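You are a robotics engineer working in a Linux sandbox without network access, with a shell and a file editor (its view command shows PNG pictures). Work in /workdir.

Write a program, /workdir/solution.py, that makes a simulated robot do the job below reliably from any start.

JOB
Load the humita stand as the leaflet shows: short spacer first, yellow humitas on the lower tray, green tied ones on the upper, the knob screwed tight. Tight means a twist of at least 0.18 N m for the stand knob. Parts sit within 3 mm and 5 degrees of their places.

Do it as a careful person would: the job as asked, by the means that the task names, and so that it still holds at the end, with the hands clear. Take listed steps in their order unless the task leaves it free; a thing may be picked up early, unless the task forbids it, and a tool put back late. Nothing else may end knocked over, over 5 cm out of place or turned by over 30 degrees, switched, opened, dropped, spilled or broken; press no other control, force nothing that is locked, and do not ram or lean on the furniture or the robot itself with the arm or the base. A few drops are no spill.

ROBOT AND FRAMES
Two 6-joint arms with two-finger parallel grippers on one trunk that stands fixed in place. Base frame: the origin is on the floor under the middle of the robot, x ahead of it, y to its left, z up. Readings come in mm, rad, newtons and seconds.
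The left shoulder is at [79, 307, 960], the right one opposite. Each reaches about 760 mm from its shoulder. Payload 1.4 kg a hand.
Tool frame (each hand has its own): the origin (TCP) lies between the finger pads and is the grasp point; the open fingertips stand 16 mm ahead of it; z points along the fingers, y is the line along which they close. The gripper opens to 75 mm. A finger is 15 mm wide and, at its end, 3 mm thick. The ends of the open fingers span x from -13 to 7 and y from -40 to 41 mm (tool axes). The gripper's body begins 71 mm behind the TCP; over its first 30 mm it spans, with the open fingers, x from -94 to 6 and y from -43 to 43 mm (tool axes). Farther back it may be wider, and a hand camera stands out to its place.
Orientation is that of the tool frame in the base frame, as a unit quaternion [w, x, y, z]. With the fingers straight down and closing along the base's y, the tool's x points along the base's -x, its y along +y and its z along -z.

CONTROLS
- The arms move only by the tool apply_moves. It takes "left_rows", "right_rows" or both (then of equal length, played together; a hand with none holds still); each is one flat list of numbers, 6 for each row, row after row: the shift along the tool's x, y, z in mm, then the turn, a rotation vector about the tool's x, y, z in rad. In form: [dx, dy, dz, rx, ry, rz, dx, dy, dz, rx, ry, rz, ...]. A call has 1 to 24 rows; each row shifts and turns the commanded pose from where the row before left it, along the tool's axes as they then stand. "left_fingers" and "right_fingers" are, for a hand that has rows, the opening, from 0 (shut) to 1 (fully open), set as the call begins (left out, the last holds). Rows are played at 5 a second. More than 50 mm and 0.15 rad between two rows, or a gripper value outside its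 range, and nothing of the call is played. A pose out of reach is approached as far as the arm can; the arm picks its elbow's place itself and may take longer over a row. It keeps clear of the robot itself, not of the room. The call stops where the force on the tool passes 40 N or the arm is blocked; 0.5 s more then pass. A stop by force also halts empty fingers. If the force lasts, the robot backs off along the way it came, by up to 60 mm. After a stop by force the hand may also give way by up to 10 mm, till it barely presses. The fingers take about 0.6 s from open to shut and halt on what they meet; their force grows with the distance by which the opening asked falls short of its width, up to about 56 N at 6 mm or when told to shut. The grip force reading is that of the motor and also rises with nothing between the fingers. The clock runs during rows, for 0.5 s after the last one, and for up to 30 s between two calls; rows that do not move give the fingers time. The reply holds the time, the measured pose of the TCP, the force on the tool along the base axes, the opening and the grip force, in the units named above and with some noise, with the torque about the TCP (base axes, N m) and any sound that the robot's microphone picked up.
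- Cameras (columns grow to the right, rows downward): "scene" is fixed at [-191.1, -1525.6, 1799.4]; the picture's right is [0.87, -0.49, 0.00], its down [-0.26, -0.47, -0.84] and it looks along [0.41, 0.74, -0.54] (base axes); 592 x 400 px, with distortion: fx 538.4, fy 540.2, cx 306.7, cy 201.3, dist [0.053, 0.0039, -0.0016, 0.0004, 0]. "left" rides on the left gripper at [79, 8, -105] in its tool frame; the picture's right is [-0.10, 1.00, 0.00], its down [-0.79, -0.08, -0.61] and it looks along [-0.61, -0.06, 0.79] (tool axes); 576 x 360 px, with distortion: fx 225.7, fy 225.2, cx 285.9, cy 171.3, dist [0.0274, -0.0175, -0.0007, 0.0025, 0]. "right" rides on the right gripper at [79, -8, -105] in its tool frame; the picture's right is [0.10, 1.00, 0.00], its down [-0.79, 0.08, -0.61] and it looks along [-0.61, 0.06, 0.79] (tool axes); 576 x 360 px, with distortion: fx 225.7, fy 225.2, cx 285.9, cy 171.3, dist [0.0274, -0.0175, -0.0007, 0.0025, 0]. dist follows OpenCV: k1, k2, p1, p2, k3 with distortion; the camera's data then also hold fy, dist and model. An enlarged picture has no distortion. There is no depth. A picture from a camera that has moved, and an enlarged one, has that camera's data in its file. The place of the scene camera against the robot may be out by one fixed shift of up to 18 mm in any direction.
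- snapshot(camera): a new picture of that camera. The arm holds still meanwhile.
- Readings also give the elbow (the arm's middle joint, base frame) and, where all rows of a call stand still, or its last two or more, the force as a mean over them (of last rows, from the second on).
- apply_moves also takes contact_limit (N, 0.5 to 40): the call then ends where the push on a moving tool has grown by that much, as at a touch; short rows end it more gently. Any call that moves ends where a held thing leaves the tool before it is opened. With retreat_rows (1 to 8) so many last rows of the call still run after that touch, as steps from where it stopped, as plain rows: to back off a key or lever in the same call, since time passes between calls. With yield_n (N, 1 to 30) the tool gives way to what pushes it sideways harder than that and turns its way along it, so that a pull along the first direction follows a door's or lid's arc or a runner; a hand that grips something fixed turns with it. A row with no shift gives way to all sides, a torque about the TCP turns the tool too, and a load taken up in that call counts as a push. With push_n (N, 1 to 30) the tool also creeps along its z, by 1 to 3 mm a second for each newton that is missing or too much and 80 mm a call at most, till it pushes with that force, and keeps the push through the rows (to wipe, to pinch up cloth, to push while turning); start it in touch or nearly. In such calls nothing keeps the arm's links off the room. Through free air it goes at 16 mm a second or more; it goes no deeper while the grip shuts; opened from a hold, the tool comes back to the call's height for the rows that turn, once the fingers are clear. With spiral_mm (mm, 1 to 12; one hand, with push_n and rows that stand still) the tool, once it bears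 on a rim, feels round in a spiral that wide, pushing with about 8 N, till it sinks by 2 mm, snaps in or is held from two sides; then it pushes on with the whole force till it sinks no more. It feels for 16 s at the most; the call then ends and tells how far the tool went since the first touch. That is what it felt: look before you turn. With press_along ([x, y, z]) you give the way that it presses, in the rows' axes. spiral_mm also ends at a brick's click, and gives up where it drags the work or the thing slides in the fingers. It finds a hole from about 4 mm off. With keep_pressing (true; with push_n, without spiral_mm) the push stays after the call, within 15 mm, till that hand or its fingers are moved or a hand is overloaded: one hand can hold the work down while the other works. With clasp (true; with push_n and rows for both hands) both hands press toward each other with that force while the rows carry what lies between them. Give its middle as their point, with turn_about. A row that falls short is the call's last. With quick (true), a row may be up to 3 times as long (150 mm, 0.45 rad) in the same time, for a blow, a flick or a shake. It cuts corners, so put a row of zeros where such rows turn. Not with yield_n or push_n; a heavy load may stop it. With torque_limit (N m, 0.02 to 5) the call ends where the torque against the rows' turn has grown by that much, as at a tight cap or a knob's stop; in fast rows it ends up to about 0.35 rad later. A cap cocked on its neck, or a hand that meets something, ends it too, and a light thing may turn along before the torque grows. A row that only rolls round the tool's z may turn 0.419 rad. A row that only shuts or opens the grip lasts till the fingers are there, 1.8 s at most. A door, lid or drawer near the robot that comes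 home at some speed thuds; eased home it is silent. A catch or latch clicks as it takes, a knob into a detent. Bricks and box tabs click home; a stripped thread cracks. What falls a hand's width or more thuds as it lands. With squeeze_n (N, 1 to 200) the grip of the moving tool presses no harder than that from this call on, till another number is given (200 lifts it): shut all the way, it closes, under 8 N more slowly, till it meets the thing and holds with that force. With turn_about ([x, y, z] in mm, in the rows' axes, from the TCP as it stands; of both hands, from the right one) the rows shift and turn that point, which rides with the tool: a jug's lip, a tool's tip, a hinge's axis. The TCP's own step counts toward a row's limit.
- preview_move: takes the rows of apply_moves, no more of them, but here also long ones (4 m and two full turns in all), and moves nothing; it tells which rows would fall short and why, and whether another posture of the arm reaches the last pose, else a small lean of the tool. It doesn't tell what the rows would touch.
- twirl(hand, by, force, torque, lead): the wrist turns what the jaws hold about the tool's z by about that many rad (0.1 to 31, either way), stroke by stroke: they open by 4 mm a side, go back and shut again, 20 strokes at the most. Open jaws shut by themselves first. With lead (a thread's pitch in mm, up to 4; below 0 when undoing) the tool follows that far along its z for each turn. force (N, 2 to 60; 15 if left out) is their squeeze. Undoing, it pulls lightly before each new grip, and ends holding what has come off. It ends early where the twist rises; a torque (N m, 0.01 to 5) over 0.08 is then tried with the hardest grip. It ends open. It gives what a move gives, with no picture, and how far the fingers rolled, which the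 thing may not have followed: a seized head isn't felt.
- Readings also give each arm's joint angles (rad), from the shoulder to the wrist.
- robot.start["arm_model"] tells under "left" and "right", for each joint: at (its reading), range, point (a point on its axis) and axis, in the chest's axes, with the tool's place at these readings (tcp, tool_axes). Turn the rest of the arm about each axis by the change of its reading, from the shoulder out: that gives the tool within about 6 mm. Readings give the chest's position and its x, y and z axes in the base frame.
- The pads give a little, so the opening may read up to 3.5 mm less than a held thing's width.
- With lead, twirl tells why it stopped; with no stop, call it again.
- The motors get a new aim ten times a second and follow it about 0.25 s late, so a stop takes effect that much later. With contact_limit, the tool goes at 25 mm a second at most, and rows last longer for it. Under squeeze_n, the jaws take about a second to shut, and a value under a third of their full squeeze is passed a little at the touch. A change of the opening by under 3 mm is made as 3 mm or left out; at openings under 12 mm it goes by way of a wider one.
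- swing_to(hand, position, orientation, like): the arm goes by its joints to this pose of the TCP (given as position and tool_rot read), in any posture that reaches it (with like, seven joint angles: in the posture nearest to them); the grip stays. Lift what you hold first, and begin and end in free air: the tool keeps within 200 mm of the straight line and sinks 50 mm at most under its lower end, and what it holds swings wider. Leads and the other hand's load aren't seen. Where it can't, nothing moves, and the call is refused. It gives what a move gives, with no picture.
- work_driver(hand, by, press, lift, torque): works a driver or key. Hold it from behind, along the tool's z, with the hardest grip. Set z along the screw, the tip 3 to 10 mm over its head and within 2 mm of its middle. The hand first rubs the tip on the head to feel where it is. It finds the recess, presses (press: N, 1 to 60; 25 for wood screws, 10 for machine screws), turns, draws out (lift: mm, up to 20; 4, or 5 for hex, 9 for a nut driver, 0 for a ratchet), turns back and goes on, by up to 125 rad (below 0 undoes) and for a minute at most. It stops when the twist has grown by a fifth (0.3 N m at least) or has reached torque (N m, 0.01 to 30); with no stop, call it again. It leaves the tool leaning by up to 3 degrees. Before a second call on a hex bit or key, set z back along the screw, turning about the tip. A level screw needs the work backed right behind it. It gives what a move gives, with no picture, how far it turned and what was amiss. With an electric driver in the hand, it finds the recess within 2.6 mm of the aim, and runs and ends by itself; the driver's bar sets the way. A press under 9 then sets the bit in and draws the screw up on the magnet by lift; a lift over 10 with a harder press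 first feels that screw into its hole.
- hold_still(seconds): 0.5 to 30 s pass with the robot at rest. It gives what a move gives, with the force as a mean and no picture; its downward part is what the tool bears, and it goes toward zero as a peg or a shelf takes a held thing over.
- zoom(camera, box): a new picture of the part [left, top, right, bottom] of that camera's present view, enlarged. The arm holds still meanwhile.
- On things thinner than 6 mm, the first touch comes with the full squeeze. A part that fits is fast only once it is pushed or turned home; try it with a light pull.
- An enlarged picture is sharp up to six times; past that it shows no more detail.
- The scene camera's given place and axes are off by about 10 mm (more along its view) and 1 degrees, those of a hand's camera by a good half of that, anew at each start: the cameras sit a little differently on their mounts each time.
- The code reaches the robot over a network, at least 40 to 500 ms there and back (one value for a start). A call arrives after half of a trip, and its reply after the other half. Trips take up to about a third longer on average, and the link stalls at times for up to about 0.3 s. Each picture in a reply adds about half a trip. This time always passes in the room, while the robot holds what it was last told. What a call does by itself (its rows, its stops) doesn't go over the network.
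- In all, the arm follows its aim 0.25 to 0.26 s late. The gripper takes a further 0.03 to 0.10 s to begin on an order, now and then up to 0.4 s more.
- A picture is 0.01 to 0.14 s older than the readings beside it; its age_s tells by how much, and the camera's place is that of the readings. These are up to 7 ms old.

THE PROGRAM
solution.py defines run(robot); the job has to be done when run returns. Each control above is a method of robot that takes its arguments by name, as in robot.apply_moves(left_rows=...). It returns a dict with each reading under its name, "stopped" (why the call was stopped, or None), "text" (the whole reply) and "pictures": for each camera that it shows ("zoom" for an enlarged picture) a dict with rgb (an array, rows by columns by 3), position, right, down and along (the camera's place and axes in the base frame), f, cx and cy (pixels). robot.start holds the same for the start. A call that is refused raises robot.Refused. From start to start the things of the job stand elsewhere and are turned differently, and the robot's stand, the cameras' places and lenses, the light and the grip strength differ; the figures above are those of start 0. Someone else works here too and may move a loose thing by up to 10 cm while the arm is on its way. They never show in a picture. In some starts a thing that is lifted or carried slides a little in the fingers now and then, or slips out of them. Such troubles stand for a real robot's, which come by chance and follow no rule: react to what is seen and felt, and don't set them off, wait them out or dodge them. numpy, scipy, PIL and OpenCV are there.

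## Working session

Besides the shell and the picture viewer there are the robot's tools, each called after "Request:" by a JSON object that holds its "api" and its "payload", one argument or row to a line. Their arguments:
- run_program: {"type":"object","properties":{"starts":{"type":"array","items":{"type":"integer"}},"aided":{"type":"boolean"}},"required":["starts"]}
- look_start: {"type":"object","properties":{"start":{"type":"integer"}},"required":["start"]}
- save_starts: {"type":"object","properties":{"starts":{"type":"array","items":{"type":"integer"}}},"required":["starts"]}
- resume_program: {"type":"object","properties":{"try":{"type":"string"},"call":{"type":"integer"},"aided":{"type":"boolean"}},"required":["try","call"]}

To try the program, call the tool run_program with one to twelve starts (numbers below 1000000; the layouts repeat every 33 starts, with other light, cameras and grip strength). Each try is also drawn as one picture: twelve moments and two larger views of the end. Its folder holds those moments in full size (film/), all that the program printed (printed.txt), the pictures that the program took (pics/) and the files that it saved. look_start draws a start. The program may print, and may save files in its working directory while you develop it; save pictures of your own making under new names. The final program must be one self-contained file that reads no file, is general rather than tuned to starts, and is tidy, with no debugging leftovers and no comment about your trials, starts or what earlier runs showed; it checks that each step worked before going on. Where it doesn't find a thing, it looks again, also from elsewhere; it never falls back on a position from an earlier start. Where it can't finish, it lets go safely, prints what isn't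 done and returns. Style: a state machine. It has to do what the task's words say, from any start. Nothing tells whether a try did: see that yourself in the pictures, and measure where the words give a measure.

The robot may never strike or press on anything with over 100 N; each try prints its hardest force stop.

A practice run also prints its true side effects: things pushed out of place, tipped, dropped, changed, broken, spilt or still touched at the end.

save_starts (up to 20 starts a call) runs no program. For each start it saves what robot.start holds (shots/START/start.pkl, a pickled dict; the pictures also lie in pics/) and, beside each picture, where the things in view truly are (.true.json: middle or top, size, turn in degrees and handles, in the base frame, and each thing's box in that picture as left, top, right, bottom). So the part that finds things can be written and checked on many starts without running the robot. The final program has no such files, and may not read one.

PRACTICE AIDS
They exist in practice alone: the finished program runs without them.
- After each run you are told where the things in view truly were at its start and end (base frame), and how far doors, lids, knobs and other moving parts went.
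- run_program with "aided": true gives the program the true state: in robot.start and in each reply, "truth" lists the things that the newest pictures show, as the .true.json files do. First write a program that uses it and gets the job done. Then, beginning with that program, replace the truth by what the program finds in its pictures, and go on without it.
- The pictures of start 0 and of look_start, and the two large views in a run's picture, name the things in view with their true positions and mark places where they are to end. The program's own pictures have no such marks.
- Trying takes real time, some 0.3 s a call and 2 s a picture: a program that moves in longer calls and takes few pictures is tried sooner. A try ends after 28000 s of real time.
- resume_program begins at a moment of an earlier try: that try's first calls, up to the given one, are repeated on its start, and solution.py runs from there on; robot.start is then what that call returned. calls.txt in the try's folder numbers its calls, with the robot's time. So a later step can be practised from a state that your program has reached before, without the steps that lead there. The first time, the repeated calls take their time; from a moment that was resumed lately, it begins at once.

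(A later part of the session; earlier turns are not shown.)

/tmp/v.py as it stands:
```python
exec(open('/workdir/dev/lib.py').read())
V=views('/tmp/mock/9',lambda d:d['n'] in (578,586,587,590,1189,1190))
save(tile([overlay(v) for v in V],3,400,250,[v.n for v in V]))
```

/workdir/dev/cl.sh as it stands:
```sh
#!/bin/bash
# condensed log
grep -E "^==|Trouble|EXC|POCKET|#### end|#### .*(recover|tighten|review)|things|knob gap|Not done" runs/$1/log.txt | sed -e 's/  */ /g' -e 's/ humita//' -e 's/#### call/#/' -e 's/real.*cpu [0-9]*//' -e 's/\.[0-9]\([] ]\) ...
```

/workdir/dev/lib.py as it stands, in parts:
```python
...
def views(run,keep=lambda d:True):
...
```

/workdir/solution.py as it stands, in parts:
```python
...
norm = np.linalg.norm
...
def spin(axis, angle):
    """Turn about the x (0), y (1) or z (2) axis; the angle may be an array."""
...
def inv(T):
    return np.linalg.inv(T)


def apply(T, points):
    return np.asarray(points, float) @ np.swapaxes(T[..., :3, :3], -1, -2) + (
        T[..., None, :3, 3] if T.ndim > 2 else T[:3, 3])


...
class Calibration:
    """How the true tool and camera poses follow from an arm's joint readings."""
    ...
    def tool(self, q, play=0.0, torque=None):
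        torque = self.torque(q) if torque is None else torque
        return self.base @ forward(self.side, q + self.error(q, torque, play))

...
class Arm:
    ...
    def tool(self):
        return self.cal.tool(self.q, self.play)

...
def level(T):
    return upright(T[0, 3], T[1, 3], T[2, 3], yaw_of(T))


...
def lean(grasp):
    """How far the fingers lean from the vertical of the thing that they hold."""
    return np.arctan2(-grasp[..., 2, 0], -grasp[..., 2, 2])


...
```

```bash
cd /workdir; cat src/p1*; cat src/p7*
```

```text
"""Load the humita stand: short spacer, tray, yellow humitas, long spacer, tray, green humitas, knob.

Lengths are in mm, angles in rad, forces in N. Poses are 4 x 4 matrices in the base frame.
"""
import collections
import copy
import functools
import itertools

import cv2
import numpy as np
from scipy.optimize import least_squares
from scipy.spatial import cKDTree
from scipy.spatial.transform import Rotation

# ---------------------------------------------------------------- poses

deg = np.radians
norm = np.linalg.norm
UP = np.array([0.0, 0.0, 1.0])


def pose(position=(0, 0, 0), turn=(0, 0, 0)):
    """Pose from a position and a rotation vector."""
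    T = np.eye(4)
    T[:3, :3] = cv2.Rodrigues(np.array(turn, float))[0]
    T[:3, 3] = position
    return T


def shift(x=0.0, y=0.0, z=0.0):
    T = np.zeros(np.broadcast(x, y, z).shape + (4, 4)) + np.eye(4)
    T[..., 0, 3], T[..., 1, 3], T[..., 2, 3] = x, y, z
    return T


def spin(axis, angle):
    """Turn about the x (0), y (1) or z (2) axis; the angle may be an array."""
    T = np.zeros(np.shape(angle) + (4, 4)) + np.eye(4)
    i, j = (axis + 1) % 3, (axis + 2) % 3
    T[..., i, i] = T[..., j, j] = np.cos(angle)
    T[..., j, i] = np.sin(angle)
    T[..., i, j] = -np.sin(angle)
    return T


def inv(T):
    return np.linalg.inv(T)


def apply(T, points):
    return np.asarray(points, float) @ np.swapaxes(T[..., :3, :3], -1, -2) + (
        T[..., None, :3, 3] if T.ndim > 2 else T[:3, 3])


def turn_of(T):
    return Rotation.from_matrix(T[..., :3, :3]).as_rotvec()


def yaw_of(T):
    return np.arctan2(T[..., 1, 0] - T[..., 0, 1], T[..., 0, 0] + T[..., 1, 1])


def tilt_of(T):
    return np.arccos(np.clip(T[..., 2, 2], -1, 1))


def upright(x, y, z, yaw=0.0):
    return shift(x, y, z) @ spin(2, yaw)


def pointing(azimuth, tilt):
    """Tool orientation: fingers down, leaning by tilt toward the azimuth, closing level."""
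    return spin(2, azimuth) @ spin(1, np.pi - np.asarray(tilt))


def heading(vector):
    return np.arctan2(vector[..., 1], vector[..., 0])


def wrap(angle, period=2 * np.pi):
    return (angle + period / 2) % period - period / 2


def ring(radius, z=0.0, count=48):
    a = np.arange(count) * 2 * np.pi / count
    return np.c_[radius * np.cos(a), radius * np.sin(a), np.full(count, z)]


def grid(*axes):
    """All combinations of the axes' values, as one flat array for each axis."""
    return [g.ravel() for g in np.meshgrid(*axes, indexing='ij')]


# ---------------------------------------------------------------- kinematics
# Joints: azimuth, shoulder, elbow, wrist pitch, wrist yaw, roll; the same signs on both arms.

SIGN = {'left': 1, 'right': -1}
UPPER, FORE, WRIST, ELBOW_BEND = 264.0, 252.25, 74.0, 0.24
WRIST_IN_TOOL = np.array([-44.04, 0.0, -166.3])
Q_MIN = np.array([-2.0, -1.2, 0.55, -1.5, -1.45, -2.02])
Q_MAX = np.array([2.0, 1.95, 2.8, 1.49, 1.45, 2.0])
COMMAND_MIN, COMMAND_MAX = Q_MIN - (0, 0, 0.22, 0.03, 0.05, 0.03), Q_MAX + (0, 0.05, 0.1, 0.03, 0.05, 0.04)


def shoulder(side):
    return np.array([60.0, 300.0 * SIGN[side], 960.0])


def chain(side, q):
    """Frames of the six joints and of the tool."""
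    q = np.moveaxis(np.asarray(q, float), -1, 0)
    frames = [shift(*shoulder(side)) @ spin(2, q[0])]
    frames.append(frames[-1] @ shift(x=20) @ spin(1, q[1]))
    frames.append(frames[-1] @ shift(z=UPPER) @ spin(1, q[2] - ELBOW_BEND))
    frames.append(frames[-1] @ shift(z=FORE) @ spin(1, q[3] + ELBOW_BEND))
    frames.append(frames[-1] @ shift(z=WRIST) @ spin(0, q[4]))
    frames.append(frames[-1] @ spin(2, q[5]))
    return frames + [frames[-1] @ shift(*-WRIST_IN_TOOL)]


def forward(side, q):
    return chain(side, q)[-1]


def inverse(side, T):
    """Joints for a tool pose; a pose beyond reach gives an elbow angle below its range."""
    w = T[..., :3, 3] + T[..., :3, :3] @ WRIST_IN_TOOL - shoulder(side)
    azimuth = np.arctan2(w[..., 1], w[..., 0])
    M = spin(2, -azimuth) @ T
    pitch = np.arctan2(M[..., 0, 2], M[..., 2, 2]) % (2 * np.pi)
    r = np.hypot(w[..., 0], w[..., 1]) - 20 - WRIST * np.sin(pitch)
    z = w[..., 2] - WRIST * np.cos(pitch)
    c = (r * r + z * z - UPPER ** 2 - FORE ** 2) / (2 * UPPER * FORE)
    bend = np.arccos(np.clip(c, -1, 0.995))
    lift = np.arctan2(r, z) - np.arctan2(FORE * np.sin(bend), UPPER + FORE * np.cos(bend))
    return np.stack([azimuth, lift, bend + ELBOW_BEND - c * (c > 0.995), pitch - lift - bend - ELBOW_BEND,
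                     -np.arcsin(np.clip(M[..., 1, 2], -1, 1)), np.arctan2(M[..., 1, 0], M[..., 1, 1])], -1)


def jacobian(side, q, point=(0, 0, 0)):
    """Shift (rows 0-2) of a point of the tool, and turn (rows 3-5), for each joint's motion."""
    frames = chain(side, q)
    tip = frames[-1][..., :3, :3] @ np.array(point, float) + frames[-1][..., :3, 3]
    axes = [F[..., :3, k] for F, k in zip(frames, (2, 1, 1, 1, 0, 2))]
    return np.stack([np.concatenate([np.cross(a, tip - F[..., :3, 3]), a], -1)
                     for F, a in zip(frames, axes)], -1)


def joint_room(q):
    """Least distance of the joints from the ends of their ranges."""
    return np.minimum(q - Q_MIN, Q_MAX - q).min(-1)




# ---------------------------------------------------------------- two arms at one table

def rest_joints(side):
    return np.array([0.7 * SIGN[side], -0.15, 1.85, 1.2, 0, 0])


class Cell:
    """The arms and the world that they share; one arm works while the other rests out of its way."""

    def __init__(self, robot):
        self.robot, self.world = robot, World()
        self.arms = [Arm(robot, 'right'), Arm(robot, 'left')]
        self.active = None

    def spread_arms(self):
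        for arm in self.arms:
            arm.follow([rest_joints(arm.side)], opening=8)

    def park(self):
        if self.active:
            arm = self.active
            self.travel(arm, arm.cal.tool(rest_joints(arm.side)))
            self.active = None

    def travel(self, arm, T, wait=0, opening=None, margin=16.0):
        """Move a hand to a pose through free air."""
        if self.active is not arm:
            self.park()
            self.active = arm
        if opening is not None and opening > arm.opening:
            arm.opening = opening
        for _ in range(3):
            why = arm.follow(self.world.route(arm, T, margin), 130 if arm.held else 220, wait, opening=opening)
            arm.check_hold()
            if not why:
                return
            if 'out of reach' not in why:
                break
        raise Trouble('the %s arm was stopped on its way: %s' % (arm.side, why))

    def hover(self, arm, T, opening=None):
        """Travel to where fine work begins, and renew the arm's aim there, since it strays with time."""
        self.travel(arm, T, 2, opening)
        if arm.weight < HEAVY:
            arm.anchor()

    def nearest_arm(self, point):
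        return min(self.arms, key=lambda arm: norm(point - shoulder(arm.side)) - 60 * (arm is self.active))


# ---------------------------------------------------------------- finding and measuring things

TABLE_REGION = (150, -780), (960, 780)
HALF_PICTURES = ([0, 0, 320, 200], [256, 0, 576, 200])
# Hand poses for pictures of the whole table: x, y (outward), z, azimuth (outward) and tilt in degrees.
OVERVIEW = [(300, 430, 1000, 10, 3), (430, 410, 1010, 5, 22), (440, 140, 1010, -15, 22), (300, 130, 1000, -15, 3)]
SECOND_OVERVIEW = [(260, 520, 975, -20, 0), (470, 500, 975, -20, 28), (510, 270, 975, 35, 28),
                   (480, 80, 975, -50, 30), (260, 260, 965, 0, -5)]


class Eyes:
    """Everything that is done with the hands' cameras."""

    def __init__(self, cell):
        self.cell, self.world = cell, cell.world
        self.calibrator = Calibrator(cell.arms)

    def overview(self, arm, x, y, z, azimuth, tilt):
        s = SIGN[arm.side]
        self.cell.travel(arm, shift(x, y * s, z) @ pointing(deg(azimuth * s), deg(tilt)), wait=3, opening=8)
        views = [View(arm.robot.zoom(camera=arm.side, box=box)['pictures']['zoom'], arm) for box in HALF_PICTURES]
        if len(arm.samples) < 2 * len(OVERVIEW):
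            arm.samples += views
            arm.table_colour = table_colour(arm.samples)
        return views

    def sight_tray(self, arm, guess):
        """Add a picture of a tray on the table to the calibration."""
        calibrator = self.calibrator
        known = calibrator.count(arm)
        away = [norm(T[:2, 3] - guess[:2, 3]) for T, _ in calibrator.markers]
        marker = int(np.argmin(away)) if min(away, default=NEVER) < 200 else None
        if marker is not None:
            guess = upright(*guess[:3, 3], yaw_of(calibrator.markers[marker][0]))
        view = photograph(arm, apply(guess, ring(160 if known < 3 else 135)))
        for pitch in [0] if known else deg([0, -3.5, 3.5, -7, 7]):
            T, count = find_tray(view, view.pitched(guess, pitch), span=60 if known < 3 else 24)
            if T is not None:
                calibrator.add(view, calibrator.add_marker(T, True) if marker is None else marker, T, count)
                calibrator.solve()
                return

    def calibrate_roughly(self, places):
        """Look over the table, and use each tray that shows on the way to calibrate the arms."""
        views = []
        for arm in self.cell.arms:
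            for place in places:
                views += self.overview(arm, *place)
                top = TopView(views[-2:], *TABLE_REGION, 4.0)
                near = (norm(top.points - views[-1].eye[:2], axis=-1) < 590) & (top.points[..., 0] > 430)
                for x, y, _, likeness in top.candidates('tray', near, 2):
                    if likeness > (0.6 if self.calibrator.count(arm) else 0.38):
                        self.sight_tray(arm, upright(x, y, TABLE))
        return views

    def sighting_poses(self, arm, count):
        """Postures, as unlike as can be, from which a tray shows well; each with that tray's pose."""
        trays = np.array([T for T, _ in self.calibrator.markers] + [t.pose for t in self.world.of('tray')])
        trays = trays[[k for k, T in enumerate(trays) if not (norm(trays[:k, :2, 3] - T[:2, 3], axis=1) < 200).any()]]
        r, bearing, z, azimuth, tilt = grid(
            np.arange(300, 620, 50), deg(np.arange(-45, 61, 15)) * -SIGN[arm.side],
            (830, 900, 980) if self.world.of('foot') else (950, 1000), deg(np.arange(-90, 91, 30)),
            deg([-10, 10, 28, 45]))
        x, y, _ = shoulder(arm.side)
        poses = shift(x + r * np.cos(bearing), y + r * np.sin(bearing), z) @ pointing(bearing + azimuth, tilt)
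        cameras = poses @ arm.cal.mount
        p = apply(inv(cameras), trays[:, :3, 3])
        far, u, v = norm(p, axis=2), p[..., 0] / p[..., 2], p[..., 1] / p[..., 2]
        shows = ((p[..., 2] > 0) & (abs(u) < 0.8) & (v > -0.55) & (v < 0.3 * abs(u) - 0.05) & (far > 170)
                 & (far < 560) & ((cameras[:, 2, 3, None] - TABLE) / far > 0.48))
        good = np.nonzero(shows.any(1) & (joint_room(arm.cal.joints(poses)) > 0.12))[0]
        good = good[self.world.clearance(arm, poses[good], 10) > 45]
        if not len(good):
            return []
        poses, which = poses[good], np.where(shows, far, np.inf).argmin(1)[good]
        q = arm.cal.joints(poses)
        features = np.c_[q * (1.5, 1.5, 1.2, 1, 1, 0.7), which]
        picks = [norm(features - features.mean(0), axis=1).argmin()]
        while len(picks) < count:
            picks.append(norm(features[:, None] - features[picks], axis=2).min(1).argmax())
        order = [picks.pop(0)]
        while picks:
            order.append(picks.pop(norm(q[picks] - q[order[-1]], axis=1).argmin()))
        return [(poses[k], trays[which[k]]) for k in order]

    def calibrate(self):
        """Find how the arms truly stand, from many pictures of the trays. True if they agree."""
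        calibrator = self.calibrator
        views = self.calibrate_roughly(SECOND_OVERVIEW if self.cell.active else OVERVIEW)
        if not calibrator.markers:
            return False
        self.take_stock(views, 0.6)
        for arm in self.cell.arms[::-1]:
            for T, tray in self.sighting_poses(arm, 10):
                self.cell.travel(arm, T, wait=3, opening=8, margin=30)
                self.sight_tray(arm, tray)
        return min(map(calibrator.count, self.cell.arms)) >= 5 and np.median(np.abs(calibrator.solve())) < 2

    def overviews(self, places):
        """Pictures of the whole table, from both hands."""
        arms = sorted(self.cell.arms, key=lambda arm: arm is not self.cell.active)
        return [view for arm in arms for place in places for view in self.overview(arm, *place)]

    def refresh(self, views, screens=()):
        """Bring pictures up to the newest calibration, with some clouds blanked out of them."""
        for view in views:
            view.screens, view.layers = list(screens), {}
            view.update()

    def follow_stand(self, views):
        """Find the stand roughly, in case someone has moved it."""
        self.refresh(views)
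        world, (foot,) = self.world, self.world.of('foot')
        widest = world.top_tray() or foot
        top = TopView(views, widest.xy - 280, widest.xy + 280, floor=widest.pose[2, 3])
        for x, y, _, likeness in top.candidates(widest.kind, norm(top.points - widest.xy, axis=-1) < 130, 1):
            if likeness > 0.4 and norm((x, y) - widest.xy) > 10:
                world.move_stand(shift(*(x, y) - widest.xy) @ foot.pose)

    def take_stock(self, views, lenience):
        """Find, in pictures of the whole table, all things that lie on it; one that the stand hides keeps its place."""
        world, begun = self.world, self.world.begun
        earlier = [t for t in world.of(*SMALL, 'tray') if begun and t.on_table]
        world.things = [t for t in world.things if begun and (t.kind in ('board', 'foot') or not t.on_table)]
        stand = [apply(t.pose, ring(8, ROD_TOP)) if t.kind == 'foot' else t.hull(4) for t in world.on_stand()]
        self.refresh(views, [np.vstack(stand)] if world.top_tray() else [])
        top = TopView(views, *TABLE_REGION)
        if not begun:
            world.corners = top.table_outline()
        for kind in COUNTS:
            world.things += find_things(world, top, kind, lenience)
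        for thing in earlier:
            taken = [t.prisms()[0] for t in world.of(*SMALL, 'tray') if t.on_table]
            if thing.kind in self.missing() and not top.is_free(thing.xy) and side_gaps(thing.xy, taken) > 10:
                world.things.append(thing)
        if not begun:
            world.back = max([t.xy[0] + SHAPES[t.kind][0][2] for t in world.things] + [520])

    def missing(self):
        return [kind for kind, count in COUNTS.items() if len(self.world.of(kind)) < count]

    def face(self, arm, point, distance, steep, turn=0.0, without=(), spread=15.0, opening=None):
        """Bring the camera to where it sees a point well."""
        T, cost = self.world.viewpoint(arm, point, distance, deg(steep), deg(turn), without, spread)
        if cost > 100:
            raise Trouble('no place from which to look')
        self.cell.travel(arm, T, wait=3, opening=opening)

    def remeasure(self, arm, thing, reach=7.0):
        """A thing's pose by a picture from where the hand is, or None if it doesn't show where it should."""
        view = photograph(arm, thing.hull(16))
        if thing.kind == 'tray':
            T, _ = find_tray(view, thing.pose, span=24, least=30)
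            return T if T is None else upright(*T[:2, 3], thing.pose[2, 3], yaw_of(T))
        T, borne_out = measure(self.world, [view], thing.kind, thing.pose, reach)
        return T if borne_out > 0.5 else None

    def locate(self, arm, thing, opening=None):
        """Measure a loose thing from near by."""
        for turn in (0, 35):
            self.face(arm, apply(thing.pose, (0, 0, 12)), 250 if thing.kind in ('tray', 'foot') else 200, 58, turn,
                      [thing], 48 if thing.kind in HUMITAS else 20, opening)
            if not thing.on_table:
                self.sight_top_tray(arm)
            T = self.remeasure(arm, thing)
            if T is not None:
                thing.pose = T
                return
        if thing.kind != 'foot' and not thing.fitted:
            self.world.things.remove(thing)
        raise Unseen('the %s is not where it was' % thing.kind)

    def locate_rod(self, arm, whole_turn=False):
        """Measure the rod's top from two sides, and with it the stand."""
        world = self.world
        foot, = world.of('foot')
        covered = max([108] + [t.pose[2, 3] + t.height - TABLE for t in world.on_stand() if t.kind == 'tray'])
        yaws = deg([0] if covered > 125 else np.arange(-45, 45, 1.5) if whole_turn else np.arange(-9, 9.1))
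        for turns, reach in (((-35, 35), 4), ((55, -10), 8)):
            views = []
            for turn in turns:
                self.face(arm, apply(foot.pose, (0, 0, 134)), 160, 35, turn, world.on_stand(), 8)
                views.append(photograph(arm, apply(foot.pose, np.vstack([ring(14, 104), ring(14, 152)]))))
            T, clarity = match_edges(views, foot.pose, lambda eye: rod_edges(eye, covered), yaws, reach)
            if clarity > 0.27:
                world.move_stand(upright(*T[:2, 3], TABLE, yaw_of(T)))
                return
        raise Unseen('the rod is not where it was')

    def sight_top_tray(self, arm):
        """Measure the stand's top tray from where the hand is. Returns the picture if the tray showed in it."""
        tray = self.world.top_tray()
        view = photograph(arm, tray.hull(5))
        for span in (12, 30):
            T, _ = find_tray(view, tray.pose, span, least=25)
            if T is not None:
                self.world.move_top_tray(T)
                return view
        return None

    def views_of_top_tray(self, arm, point, distance, steep, spread=15.0):
        """Pictures that show the top tray, taken one by one on the way round a point of the stand."""
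        for turn in (0, -35, 35):
            self.face(arm, point, distance, steep, turn, self.world.of(*HUMITAS, 'knob', 'tray'), spread)
            view = self.sight_top_tray(arm)
            if view:
                yield view

    def locate_stand(self, arm):
        """Measure the stand, whichever way it is turned."""
        (foot,), tray = self.world.of('foot'), self.world.top_tray()
        if not tray:
            self.locate(arm, foot)
            self.locate_rod(arm, whole_turn=True)
        elif not any(self.views_of_top_tray(arm, apply(tray.pose, (0, 0, 10)), 260, 62)):
            raise Unseen('the stand is not where it was')
        elif abs(wrap(yaw_of(tray.pose) - yaw_of(foot.pose), np.pi / 2)) > deg(8):
            foot.pose = upright(*foot.xy, TABLE, yaw_of(tray.pose))

    def search_top_tray(self, lenience):
        """Find all loose things that lie on the stand's top tray."""
        world, tray = self.world, self.world.top_tray()
        middle = apply(tray.pose, TRAY_FLOOR * UP)
        views = list(self.views_of_top_tray(self.cell.nearest_arm(middle), middle, 260, 65))
        top = TopView(views, tray.xy - 150, tray.xy + 150, floor=tray.pose[2, 3] + TRAY_FLOOR)
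        on_table = world.loose(*SMALL)
        world.things = [t for t in world.things if t not in on_table]
        for kind in HUMITAS + ('knob',) if views else ():
            world.things += find_things(world, top, kind, lenience + 0.15)
        world.things += on_table

    def is_seated(self, arm, thing):
        """Whether a spacer, a tray or the knob shows on the rod at the pose that it is thought to have."""
        if thing.kind in SPACERS:
            return self.spacer_shows(arm, thing)
        if thing.kind == 'knob':
            return self.knob_gap(arm) < THREAD_LENGTH + 4
        height = thing.pose[2, 3]
        seen = any(self.views_of_top_tray(arm, apply(thing.pose, (0, 0, 10)), 240, 55))
        return seen and abs(thing.pose[2, 3] - height) < 6

    def misplacement(self, arm, humita):
        """How far a humita on the top tray is from the nearest pocket's middle, as a share of what is allowed."""
        tray, offsets = self.world.top_tray(), []
        for _ in self.views_of_top_tray(arm, apply(humita.pose, (0, 0, 12)), 220, 62, 52):
            T = self.remeasure(arm, humita, 5.0)
            if T is not None:
                humita.pose = T
                offset = min(inv(tray.pose @ POCKETS) @ T, key=lambda X: norm(X[:2, 3]))
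                offsets.append(np.r_[offset[:2, 3] / 3.0, wrap(yaw_of(offset), np.pi) / deg(5)])
                along, across, turn = np.mean(offsets, 0)
                share = max(np.hypot(along, across), abs(turn))
                if len(offsets) > 1 or not 0.55 < share < 1.1:
                    break
        if not offsets:
            raise Unseen('the %s does not show on the tray' % humita.kind)
        return share

    def spacer_shows(self, arm, spacer):
        """Whether a spacer shows at its seat on the rod."""
        for turn in (0, -35, 35):
            self.face(arm, apply(spacer.pose, (0, 0, spacer.height)), 180, 40, turn, self.world.on_stand(), 10)
            view = photograph(arm, spacer.hull(16))
            if match_edges([view], spacer.pose, lambda eye: spacer_edges(eye, spacer.height))[1] > 0.09:
                return True
        return False

    def knob_gap(self, arm):
        """How far the knob stands above the top tray's hub; endless if it does not show there."""
        knob, tray = self.world.of('knob')[0], self.world.top_tray()
        for _ in self.views_of_top_tray(arm, apply(knob.pose, (0, 0, 5)), 210, 38):
            hub = upright(*apply(tray.pose, (0, 0, tray.height / 2))[:2], tray.pose[2, 3] + tray.height)
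            T, borne_out, _ = fit_outline([photograph(arm, knob.hull(14))], OUTLINES['knob'], hub @ shift(z=4),
                                          [0.5, 0.5, 6, 0.02, 0.02, 1e-4], 7.0)
            if borne_out > 0.45:
                knob.pose = upright(*hub[:2, 3], T[2, 3])
                return T[2, 3] - hub[2, 3]
        return np.inf

    def inspect(self, arm):
        """Measure how the held thing sits in the hand."""
        thing = arm.held
        guess = arm.tool @ inv(thing.grasp)
        view = photograph(arm, thing.hull(10, guess))
        guess = view.tool @ inv(thing.grasp)
        if thing.kind == 'tray':
            T, _ = find_tray(view, guess, least=25)
        elif thing.kind in HUMITAS:
            T, borne_out, _ = fit_outline([view], OUTLINES[thing.kind], guess, [3, 1, 2, 0.02, 0.05, 0.02], 5.0)
            T = T if borne_out > 0.45 else None
        else:
            T = None
        if T is not None:
            thing.grasp = inv(T) @ view.tool
```

```bash
cd /workdir; for f in runs/0{2[3-9],3}*_start*/log.txt; do awk -v f=$(dirname $f | xargs basename) '/^== /{k=($2=="knob")} k&&/^  (sink|roll|gripped|knob gap)/{s=$0; gsub(/  +/," ",s); if($1=="knob"){s=" gap " $3; k=0}; if($1=="gripped") s=" g " $5 $6 $7 $8; if($1=="sink"){sub(/\] .*/,"]",s); sub(/sink [0-9]+ /,"",s); sub(/ 138/,"",s)}; if($1=="roll"){sub(/Mz.*/,"",s)}; o=o s} END{if(o) print f, substr(o,1,700)}' $f; done
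```

```text
026_start1  g [0.30.-0.2] True [-0.3 0. 1. ] roll 587 0.00 132 [-0.6 0.1 6.7]  gap 6.88
028_start17  g [5.2.56.8][-0.3 True [-0.3 -0.4 1.5] roll 523 92 [-0.8 0.8 -1.1]  gap 6.48
028_start2  g [-0.20.10.3][0.2 True [ 0.6 0.4 -0.3] roll 664 64 [ 0. 0.1 -1.6]  gap 6.92
028_start8  g [0.0.1.1][-0.2 True [-1.5 -0.5 2.5] roll 907 88 [-1.2 0.7 -0.2]  gap 6.94
029_start19  g [0.3-0.1. True [0.3 0.2 1.2] roll 944 100 [ 0.6 -0.7 -1.5]  gap 7.06
029_start20  g [-1.10.3-1.3][-0.1 True [0.1 0.1 2.2] roll 629 136 [-0.2 0.2 -0.6]  gap 7.02
029_start21  g [0.80.30.2][ True [ 0.7 -0.1 4.8] roll 730 84 [ 0. 0. -1.]  gap 6.84
029_start23  g [0.1-0.-0.3] True [0.4 0.8 2.4] roll 580 112 [-0.1 0.2 -1.2]  gap 7.02
029_start25  g [-0.2-0.22.1][ True [ 0.9 -0.3 1.5] roll 661 144 [-0.5 0.6 -0.7]  gap 7.05
029_start26  g [-0.7-0.1-0.2][0.2 True [1.8 0.7 2.1] roll 690 92 [ 1.6 0.1 -0.3]  gap 6.96
029_start27  g [0.9-0.23.6] False [-2. -0.3 7. ] True [-2.7 -0. 1.9] roll 632 144 [-5.2 1.7 -1.5]  gap 6.95
029_start28  g [0.2-0.20.9] False [ 1.8 -2.6 6.1] True [ 2.3 -1.2 2.2] roll 697 52 [-1.2 -5.1 -1.3]  gap 7.58
029_start29  g [-1.5-0.5-1.3][-0.5 True [0.6 1.6 2.2] roll 629 84 [ 0.6 0.6 -0.7]  gap 6.52
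029_start30  g [0.50.11.8][-0.3 False [-2.2 0.2 5.4] False [-0.8 -0.1 6.4] True [-1. -0.1 1.1] roll 676 104 [ 0.1 -2.3 -2.3]  gap 6.91
029_start31  g [-0.30.10.2][-0.1 True [1.1 0.2 1.4] roll 642 144 [ 0.1 -0.5 -1.6]  gap 6.88
034_start67  g [0.1-0.0. True [-1.3 -0.1 2. ] roll 563 124 [-1.2 -0.1 -0.9]  gap 7.01
034_start68  g [-0.4-0.5-0.4][-0.3 True [0.9 0.9 4.1] roll 545 60 [-0.3 1.5 -1.3]  gap 6.80
034_start69  g [0.2-0.1.2] True [0.4 0.5 2.3] roll 816 64 [-0. 1.4 0. ]  gap 7.08
034_start70  g [-2.60.6-2.2][0. False [ 4.1 -4.3 7.2] True [0.1 0.6 1.1] roll 907 92 [-2.9 -3.5 -0.9]  gap 6.61
034_start71  g [-0.5-0.20.4][-0.4 False [-1. -1.6 5.9] False [-0.2 -0.4 5.9] False [-0.1 0.2 6.6] False [ 1. -0.5 6.1] False [-1. -0.6 5.3] False [ 0.3 -0.1 5.7] False [ 0.2 -0.3 6.4] False [0.1 0.5 5.2] False [ 0.7 -0.2 5.2] False [-0.1 -1. 5.9] False [ 0.4 -0.9 5.8] False [ 0.3 -1.2 5.9] False [ 1.8 -0.9 5.1] True [ 0.5 -1.5 5. ] roll 793 96 [ 4.8 -0.9 4.9]  gap inf
034_start72  g [0.30.1-1.2] True [1.2 0.3 3.6] roll 837 116 [ 1. -0.5 -0.5]  gap 6.90
034_start73  g [-0.60.10.5][-0.1 True [-0.4 0.8 1.4] roll 709 140 [-1.7 -0.8 -1.2]  gap 6.95
034_start74  g [-0.40.72.4][-0.1 False [ 1. 0.1 10.8] False [0. 0.6 9.9] False [ 1. 0.8 11.5] False [ 1.2 -0.3 10.5] False [ 0.3 0.3 10.9] True [ 0.9 -0.2 5. ] roll 853 116 [1.5 3. 2.9]  gap 7.22
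034_start81  g [-0.5-1.3-0.8][ True [-0.1 0.9 1.4] roll 731 120 [ 1.4 0.1 -1. ]  gap 6.56
034_start90  g [-0.0.1.4][ True [1. 2.1 4.9] roll 1687 84 [3.4 1.8 4.4]  gap inf g [-1.20.8-5.4][ False [1.7 1.4 6.9] False [1.4 1. 8. ]
```

```bash
cd /workdir; dev/cl.sh 034_start66 130 | cut -c1-130 | tail -48; dev/cl.sh 034_start79 250 | tail -22
```

```text
 POCKET [0 0] 0.23 share 0.29
== green right tilt 10 cost 0 from [ 480 -434 746] to [ 477 -218. 845] yaw 29
 POCKET [ 0 -0] 0.75 share 0.26
== green right tilt 10 cost 0 from [ 463 -579 743] to [405 -87 845] yaw -151
 POCKET [-0 -0] 0.08 share 0.24
== green right tilt 5 cost 2 from [ 558 -278 740] to [ 377 -189 844] yaw -61
Trouble: no free way for the right arm
# 653 t=1007  recover
 things bo(477,-396) bo(473,110) tr*(442,-153) tr*(442,-153) fo*(442,-153) ye*(406,-88) ye*(478,-218) ye*(377,-187) ye*(508,-118) 
Trouble: no way to move the green
# 693 t=1056  recover
 things bo(477,-396) bo(473,110) tr*(442,-154) tr*(442,-154) fo*(442,-154) ye*(405,-88) ye*(478,-218) ye*(377,-187) ye*(508,-118) 
Trouble: no way to move the green
# 729 t=1101  recover
 things bo(477,-396) bo(473,110) tr*(443,-153) tr*(443,-153) fo*(443,-153) ye*(406,-88) ye*(478,-218) ye*(377,-187) ye*(508,-118) 
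Trouble: no way to move the green
# 765 t=1146  recover
 things bo(477,-396) bo(473,110) tr*(442,-154) tr*(442,-154) fo*(442,-154) ye*(405,-88) ye*(478,-218) ye*(377,-187) ye*(507,-118) 
Trouble: no way to move the green
# 801 t=1192  recover
 things bo(477,-396) bo(473,110) tr*(442,-154) tr*(442,-154) fo*(442,-154) ye*(405,-88) ye*(478,-218) ye*(377,-187) ye*(508,-118) 
Trouble: no way to move the green
# 837 t=1237  recover
 things bo(477,-396) bo(473,110) tr*(442,-153) tr*(442,-153) fo*(442,-153) ye*(406,-88) ye*(478,-218) ye*(377,-187) ye*(508,-118) 
Trouble: no way to move the green
# 873 t=1282  recover
 things bo(477,-396) bo(473,110) tr*(442,-153) tr*(442,-153) fo*(442,-153) ye*(406,-88) ye*(478,-218) ye*(377,-187) ye*(508,-118) 
Trouble: no way to move the green
# 909 t=1326  recover
 things bo(477,-396) bo(473,110) tr*(442,-153) tr*(442,-153) fo*(442,-153) ye*(405,-88) ye*(478,-218) ye*(377,-187) ye*(507,-118) 
Trouble: no way to move the green
# 945 t=1371  recover
 things bo(477,-396) bo(473,110) tr*(442,-153) tr*(442,-153) fo*(442,-153) ye*(406,-88) ye*(478,-218) ye*(377,-187) ye*(508,-117) 
Trouble: no way to move the green
# 981 t=1416  recover
 things bo(477,-396) bo(473,110) tr*(442,-153) tr*(442,-153) fo*(442,-153) ye*(406,-88) ye*(478,-218) ye*(377,-187) ye*(508,-118) 
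Trouble: no way to move the green
# 1017 t=1460  recover
 things bo(477,-396) bo(473,110) tr*(442,-153) tr*(442,-153) fo*(442,-153) ye*(406,-88) ye*(478,-218) ye*(377,-187) ye*(508,-118) 
Trouble: no way to move the green
# 1053 t=1504  recover
 things bo(477,-396) bo(473,110) tr*(442,-153) tr*(442,-153) fo*(442,-153) ye*(406,-88) ye*(478,-218) ye*(377,-187) ye*(508,-117) 
Trouble: no way to move the green
# 1089 t=1551  recover
 things bo(477,-396) bo(473,110) tr*(442,-154) tr*(442,-154) fo*(442,-154) ye*(406,-88) ye*(478,-218) ye*(377,-187) ye*(508,-118) 
Trouble: no way to move the green
Not done: green, knob, tightening the knob
#### end call 1128 t=1606 real 2599 done False troubles 15
 things bo(511,152) bo(518,-413) tr*(488,-95) fo*(488,-95) ye*(511,-24) ye*(465,-165) ye*(416,-72) ye*(559,-119) sh*(488,-95) tr(725,-499) gr(521,-558) gr(519,-294) gr(517,-372) gr(515,-450) kn(454,-629) lo(792,-114) missing [] spot [487 -95]
Trouble: no way to move the long spacer
# 668 t=1147  recover
 things bo(511,152) bo(518,-413) tr*(488,-95) fo*(488,-95) ye*(510,-24) ye*(464,-166) ye*(416,-72) ye*(558,-119) sh*(488,-95) tr(725,-499) gr(519,-294) gr(521,-558) gr(517,-372) gr(515,-450) kn(453,-630) lo(792,-114) missing [] spot [488 -95]
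Trouble: no way to move the long spacer
# 704 t=1203  recover
 things bo(511,152) bo(518,-413) tr*(488,-95) fo*(488,-95) ye*(510,-24) ye*(464,-166) ye*(416,-72) ye*(558,-119) sh*(488,-95) tr(725,-499) gr(521,-558) gr(519,-294) gr(517,-372) gr(515,-450) kn(453,-629) lo(792,-114) missing [] spot [487 -95]
Trouble: no way to move the long spacer
# 740 t=1260  recover
 things bo(511,152) bo(518,-413) tr*(487,-95) fo*(487,-95) ye*(510,-24) ye*(464,-166) ye*(415,-72) ye*(558,-119) sh*(487,-95) tr(725,-499) gr(519,-294) gr(521,-558) gr(517,-373) gr(515,-450) kn(453,-629) lo(792,-114) missing [] spot [487 -95]
Trouble: no way to move the long spacer
# 776 t=1316  recover
 things bo(511,152) bo(518,-413) tr*(488,-95) fo*(488,-95) ye*(511,-25) ye*(464,-166) ye*(416,-72) ye*(559,-119) sh*(488,-95) tr(725,-499) gr(519,-294) gr(521,-558) gr(517,-373) gr(515,-450) kn(453,-630) lo(792,-114) missing [] spot [487 -95]
Trouble: no way to move the long spacer
# 812 t=1372  recover
 things bo(511,152) bo(518,-413) tr*(488,-95) fo*(488,-95) ye*(510,-24) ye*(464,-165) ye*(416,-72) ye*(558,-119) sh*(488,-95) tr(725,-499) gr(521,-558) gr(519,-294) gr(517,-372) gr(515,-450) kn(453,-629) lo(792,-114) missing [] spot [487 -95]
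Trouble: no way to move the long spacer
# 848 t=1429  recover
 things bo(511,152) bo(518,-413) tr*(487,-96) fo*(487,-96) ye*(510,-25) ye*(464,-166) ye*(415,-72) ye*(558,-119) sh*(487,-96) tr(725,-499) gr(519,-294) gr(521,-558) gr(517,-373) gr(515,-450) kn(454,-629) lo(792,-114) missing [] spot [487 -95]
Trouble: no way to move the long spacer
Not done: long spacer, tray, green, knob, tightening the knob
#### end call 887 t=1496 real 2271 done False troubles 15
```

```bash
cd /workdir; cat dev/ck.py dev/v.py dev/sub.py; cat > dev/a70.py <<'E'
import sys,glob,pickle
sys.path.insert(0,'/workdir'); sys.path.insert(0,'/workdir/dev')
from ck import *
import solution as S
from solution import *
def load(run):
    out=[]
    with open(run+'/views.pkl','rb') as f:
        while True:
            try: out+=pickle.load(f)
            except EOFError: return out
for run in sorted(glob.glob('runs/029_*')+glob.glob('runs/034_*')):
    vs=[v for v in load(run) if v['held'] and v['held'][0]=='knob' and v['truth']]
    for v in vs:
        cal=Calibration(v['side'],v['cal']); K=cal.tool(v['q'],v['play'])@inv(v['held'][1])
        foot=[p for k,p,f in v['things'] if k=='foot'][0]
        if norm(K[:2,3]-foot[:2,3])>30: continue
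        tk=[t for t in v['truth'] if t['name']=='stand knob']; tf=[t for t in v['truth'] if 'foot' in t['name']]
        if not tk or not tf: sys.stdout.write('%s none\n'%run); continue
        bel=apply(K,(0,0,16.5))-(*foot[:2,3],0); tru=np.array(tk[0]['centre'])-(*tf[0]['centre'][:2],0)
        e=tru-bel
        sys.stdout.write('%s %d %s err %s tool %s tilt %s lean %.0f q2 %.2f\n'%(run[5:],v['n'],v['side'][0],e,(level(K@v['held'][1]@spin(1,np.pi+lean(v['held'][1])))[:3,:3].T@e),tk[0].get('tilt'),np.degrees(lean(v['held'][1])),v['q'][2]))
E
python dev/a70.py 2>&1 | tail -40
```

```text
# load checkpoints offline
import glob,pickle,sys
exec(open('/workdir/solution.py').read().split('def run(robot):\n    drive')[0] if False else open('/workdir/solution.py').read())
import builtins; print=builtins.print
exec(open('/workdir/dev/lib.py').read())
V=[v for v in views(sys.argv[1]) if any(int(a.split('-')[0])<=v.n<=int(a.split('-')[-1]) or a in v.who for a in sys.argv[3:] if a[0].isdigit()) or any(a in v.who[:1] for a in sys.argv[3:])]
cols=int(sys.argv[2]); w=min(576,1440//cols)
save(tile([overlay(v) for v in V],cols,w,w*5//8,[f'{v.n} {v.arm.side[0]} '+'<'.join(v.who[:2]) for v in V]))
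def sub(f,a,b,n=1):
    import glob
    f=glob.glob('/workdir/src/'+f+'*')[0]
    s=open(f).read(); assert a in s,(f,a); open(f,'w').write(s.replace(a,b) if n==0 else s.replace(a,b,n))
029_start19 940 l err [-0.6 -2.1  1.4] tool [-0.5 -2.2  1.4] tilt 0 lean 50 q2 0.75
029_start20 624 l err [0.8 0.1 0.5] tool [ 0.7 -0.5  0.5] tilt 0 lean 40 q2 0.72
029_start21 723 r err [-0.9 -1.2  0. ] tool [-1.3  0.6  0. ] tilt 0 lean 30 q2 0.72
029_start23 574 l err [-0.4 -0.2 -0.8] tool [-0.5  0.  -0.8] tilt 0 lean 35 q2 0.77
029_start25 656 r err [-0.5  0.8 -0. ] tool [ 0.9  0.2 -0. ] tilt 0 lean 35 q2 0.98
029_start26 685 r err [-0.1  0.2  1. ] tool [0.1 0.2 1. ] tilt 1 lean 30 q2 0.74
029_start27 618 r err [-0.8 -0.6 -0.3] tool [-0.4  1.  -0.3] tilt 0 lean 35 q2 0.72
029_start28 685 l err [-5.2  2.1  0.4] tool [-5.6  0.7  0.4] tilt 0 lean 45 q2 0.66
029_start29 626 r err [-0.3 -1.2  0.4] tool [-1.2  0.2  0.4] tilt 0 lean 41 q2 0.71
029_start30 653 r err [-1.1 -1.8  1.7] tool [-2.   0.5  1.7] tilt 0 lean 25 q2 0.69
029_start31 637 l err [-1.2 -0.6  0.5] tool [-1.2  0.5  0.5] tilt 1 lean 40 q2 0.78
034_start67 559 r err [1.3 0.7 0.4] tool [ 0.8 -1.3  0.4] tilt 1 lean 25 q2 0.71
034_start68 540 r err [-0.  -0.8  0.2] tool [-0.8 -0.3  0.2] tilt 0 lean 40 q2 0.72
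034_start69 813 r err [-1.  -0.1  0.1] tool [-0.5  0.9  0.1] tilt 1 lean 50 q2 0.69
034_start70 896 l err [-4.1 -2.2  1.2] tool [-4.4 -1.7  1.2] tilt 1 lean 51 q2 0.71
034_start71 698 l err [-5.8  1.3  2. ] tool [-5.8  1.3  2. ] tilt 0 lean 30 q2 0.75
034_start72 832 r err [-1.8 -2.4 -0.3] tool [-2.6  1.5 -0.3] tilt 1 lean 35 q2 0.68
034_start73 706 l err [-0.5 -0.1  0. ] tool [-0.5  0.2  0. ] tilt 0 lean 25 q2 0.76
034_start74 811 r err [ 0.7  3.2 -3.3] tool [ 3.2  0.8 -3.3] tilt 5 lean 40 q2 0.72
034_start81 727 r err [ 0.2 -2.3  0.4] tool [-2.2  0.3  0.4] tilt 0 lean 25 q2 0.66
034_start90 1682 r err [-7.1 -6.2  1.5] tool [-8.9  3.   1.5] tilt 1 lean 35 q2 0.76
034_start90 1756 r err [-2.8  2.4  4.7] tool [-0.6  3.7  4.7] tilt 131 lean 30 q2 0.70
```

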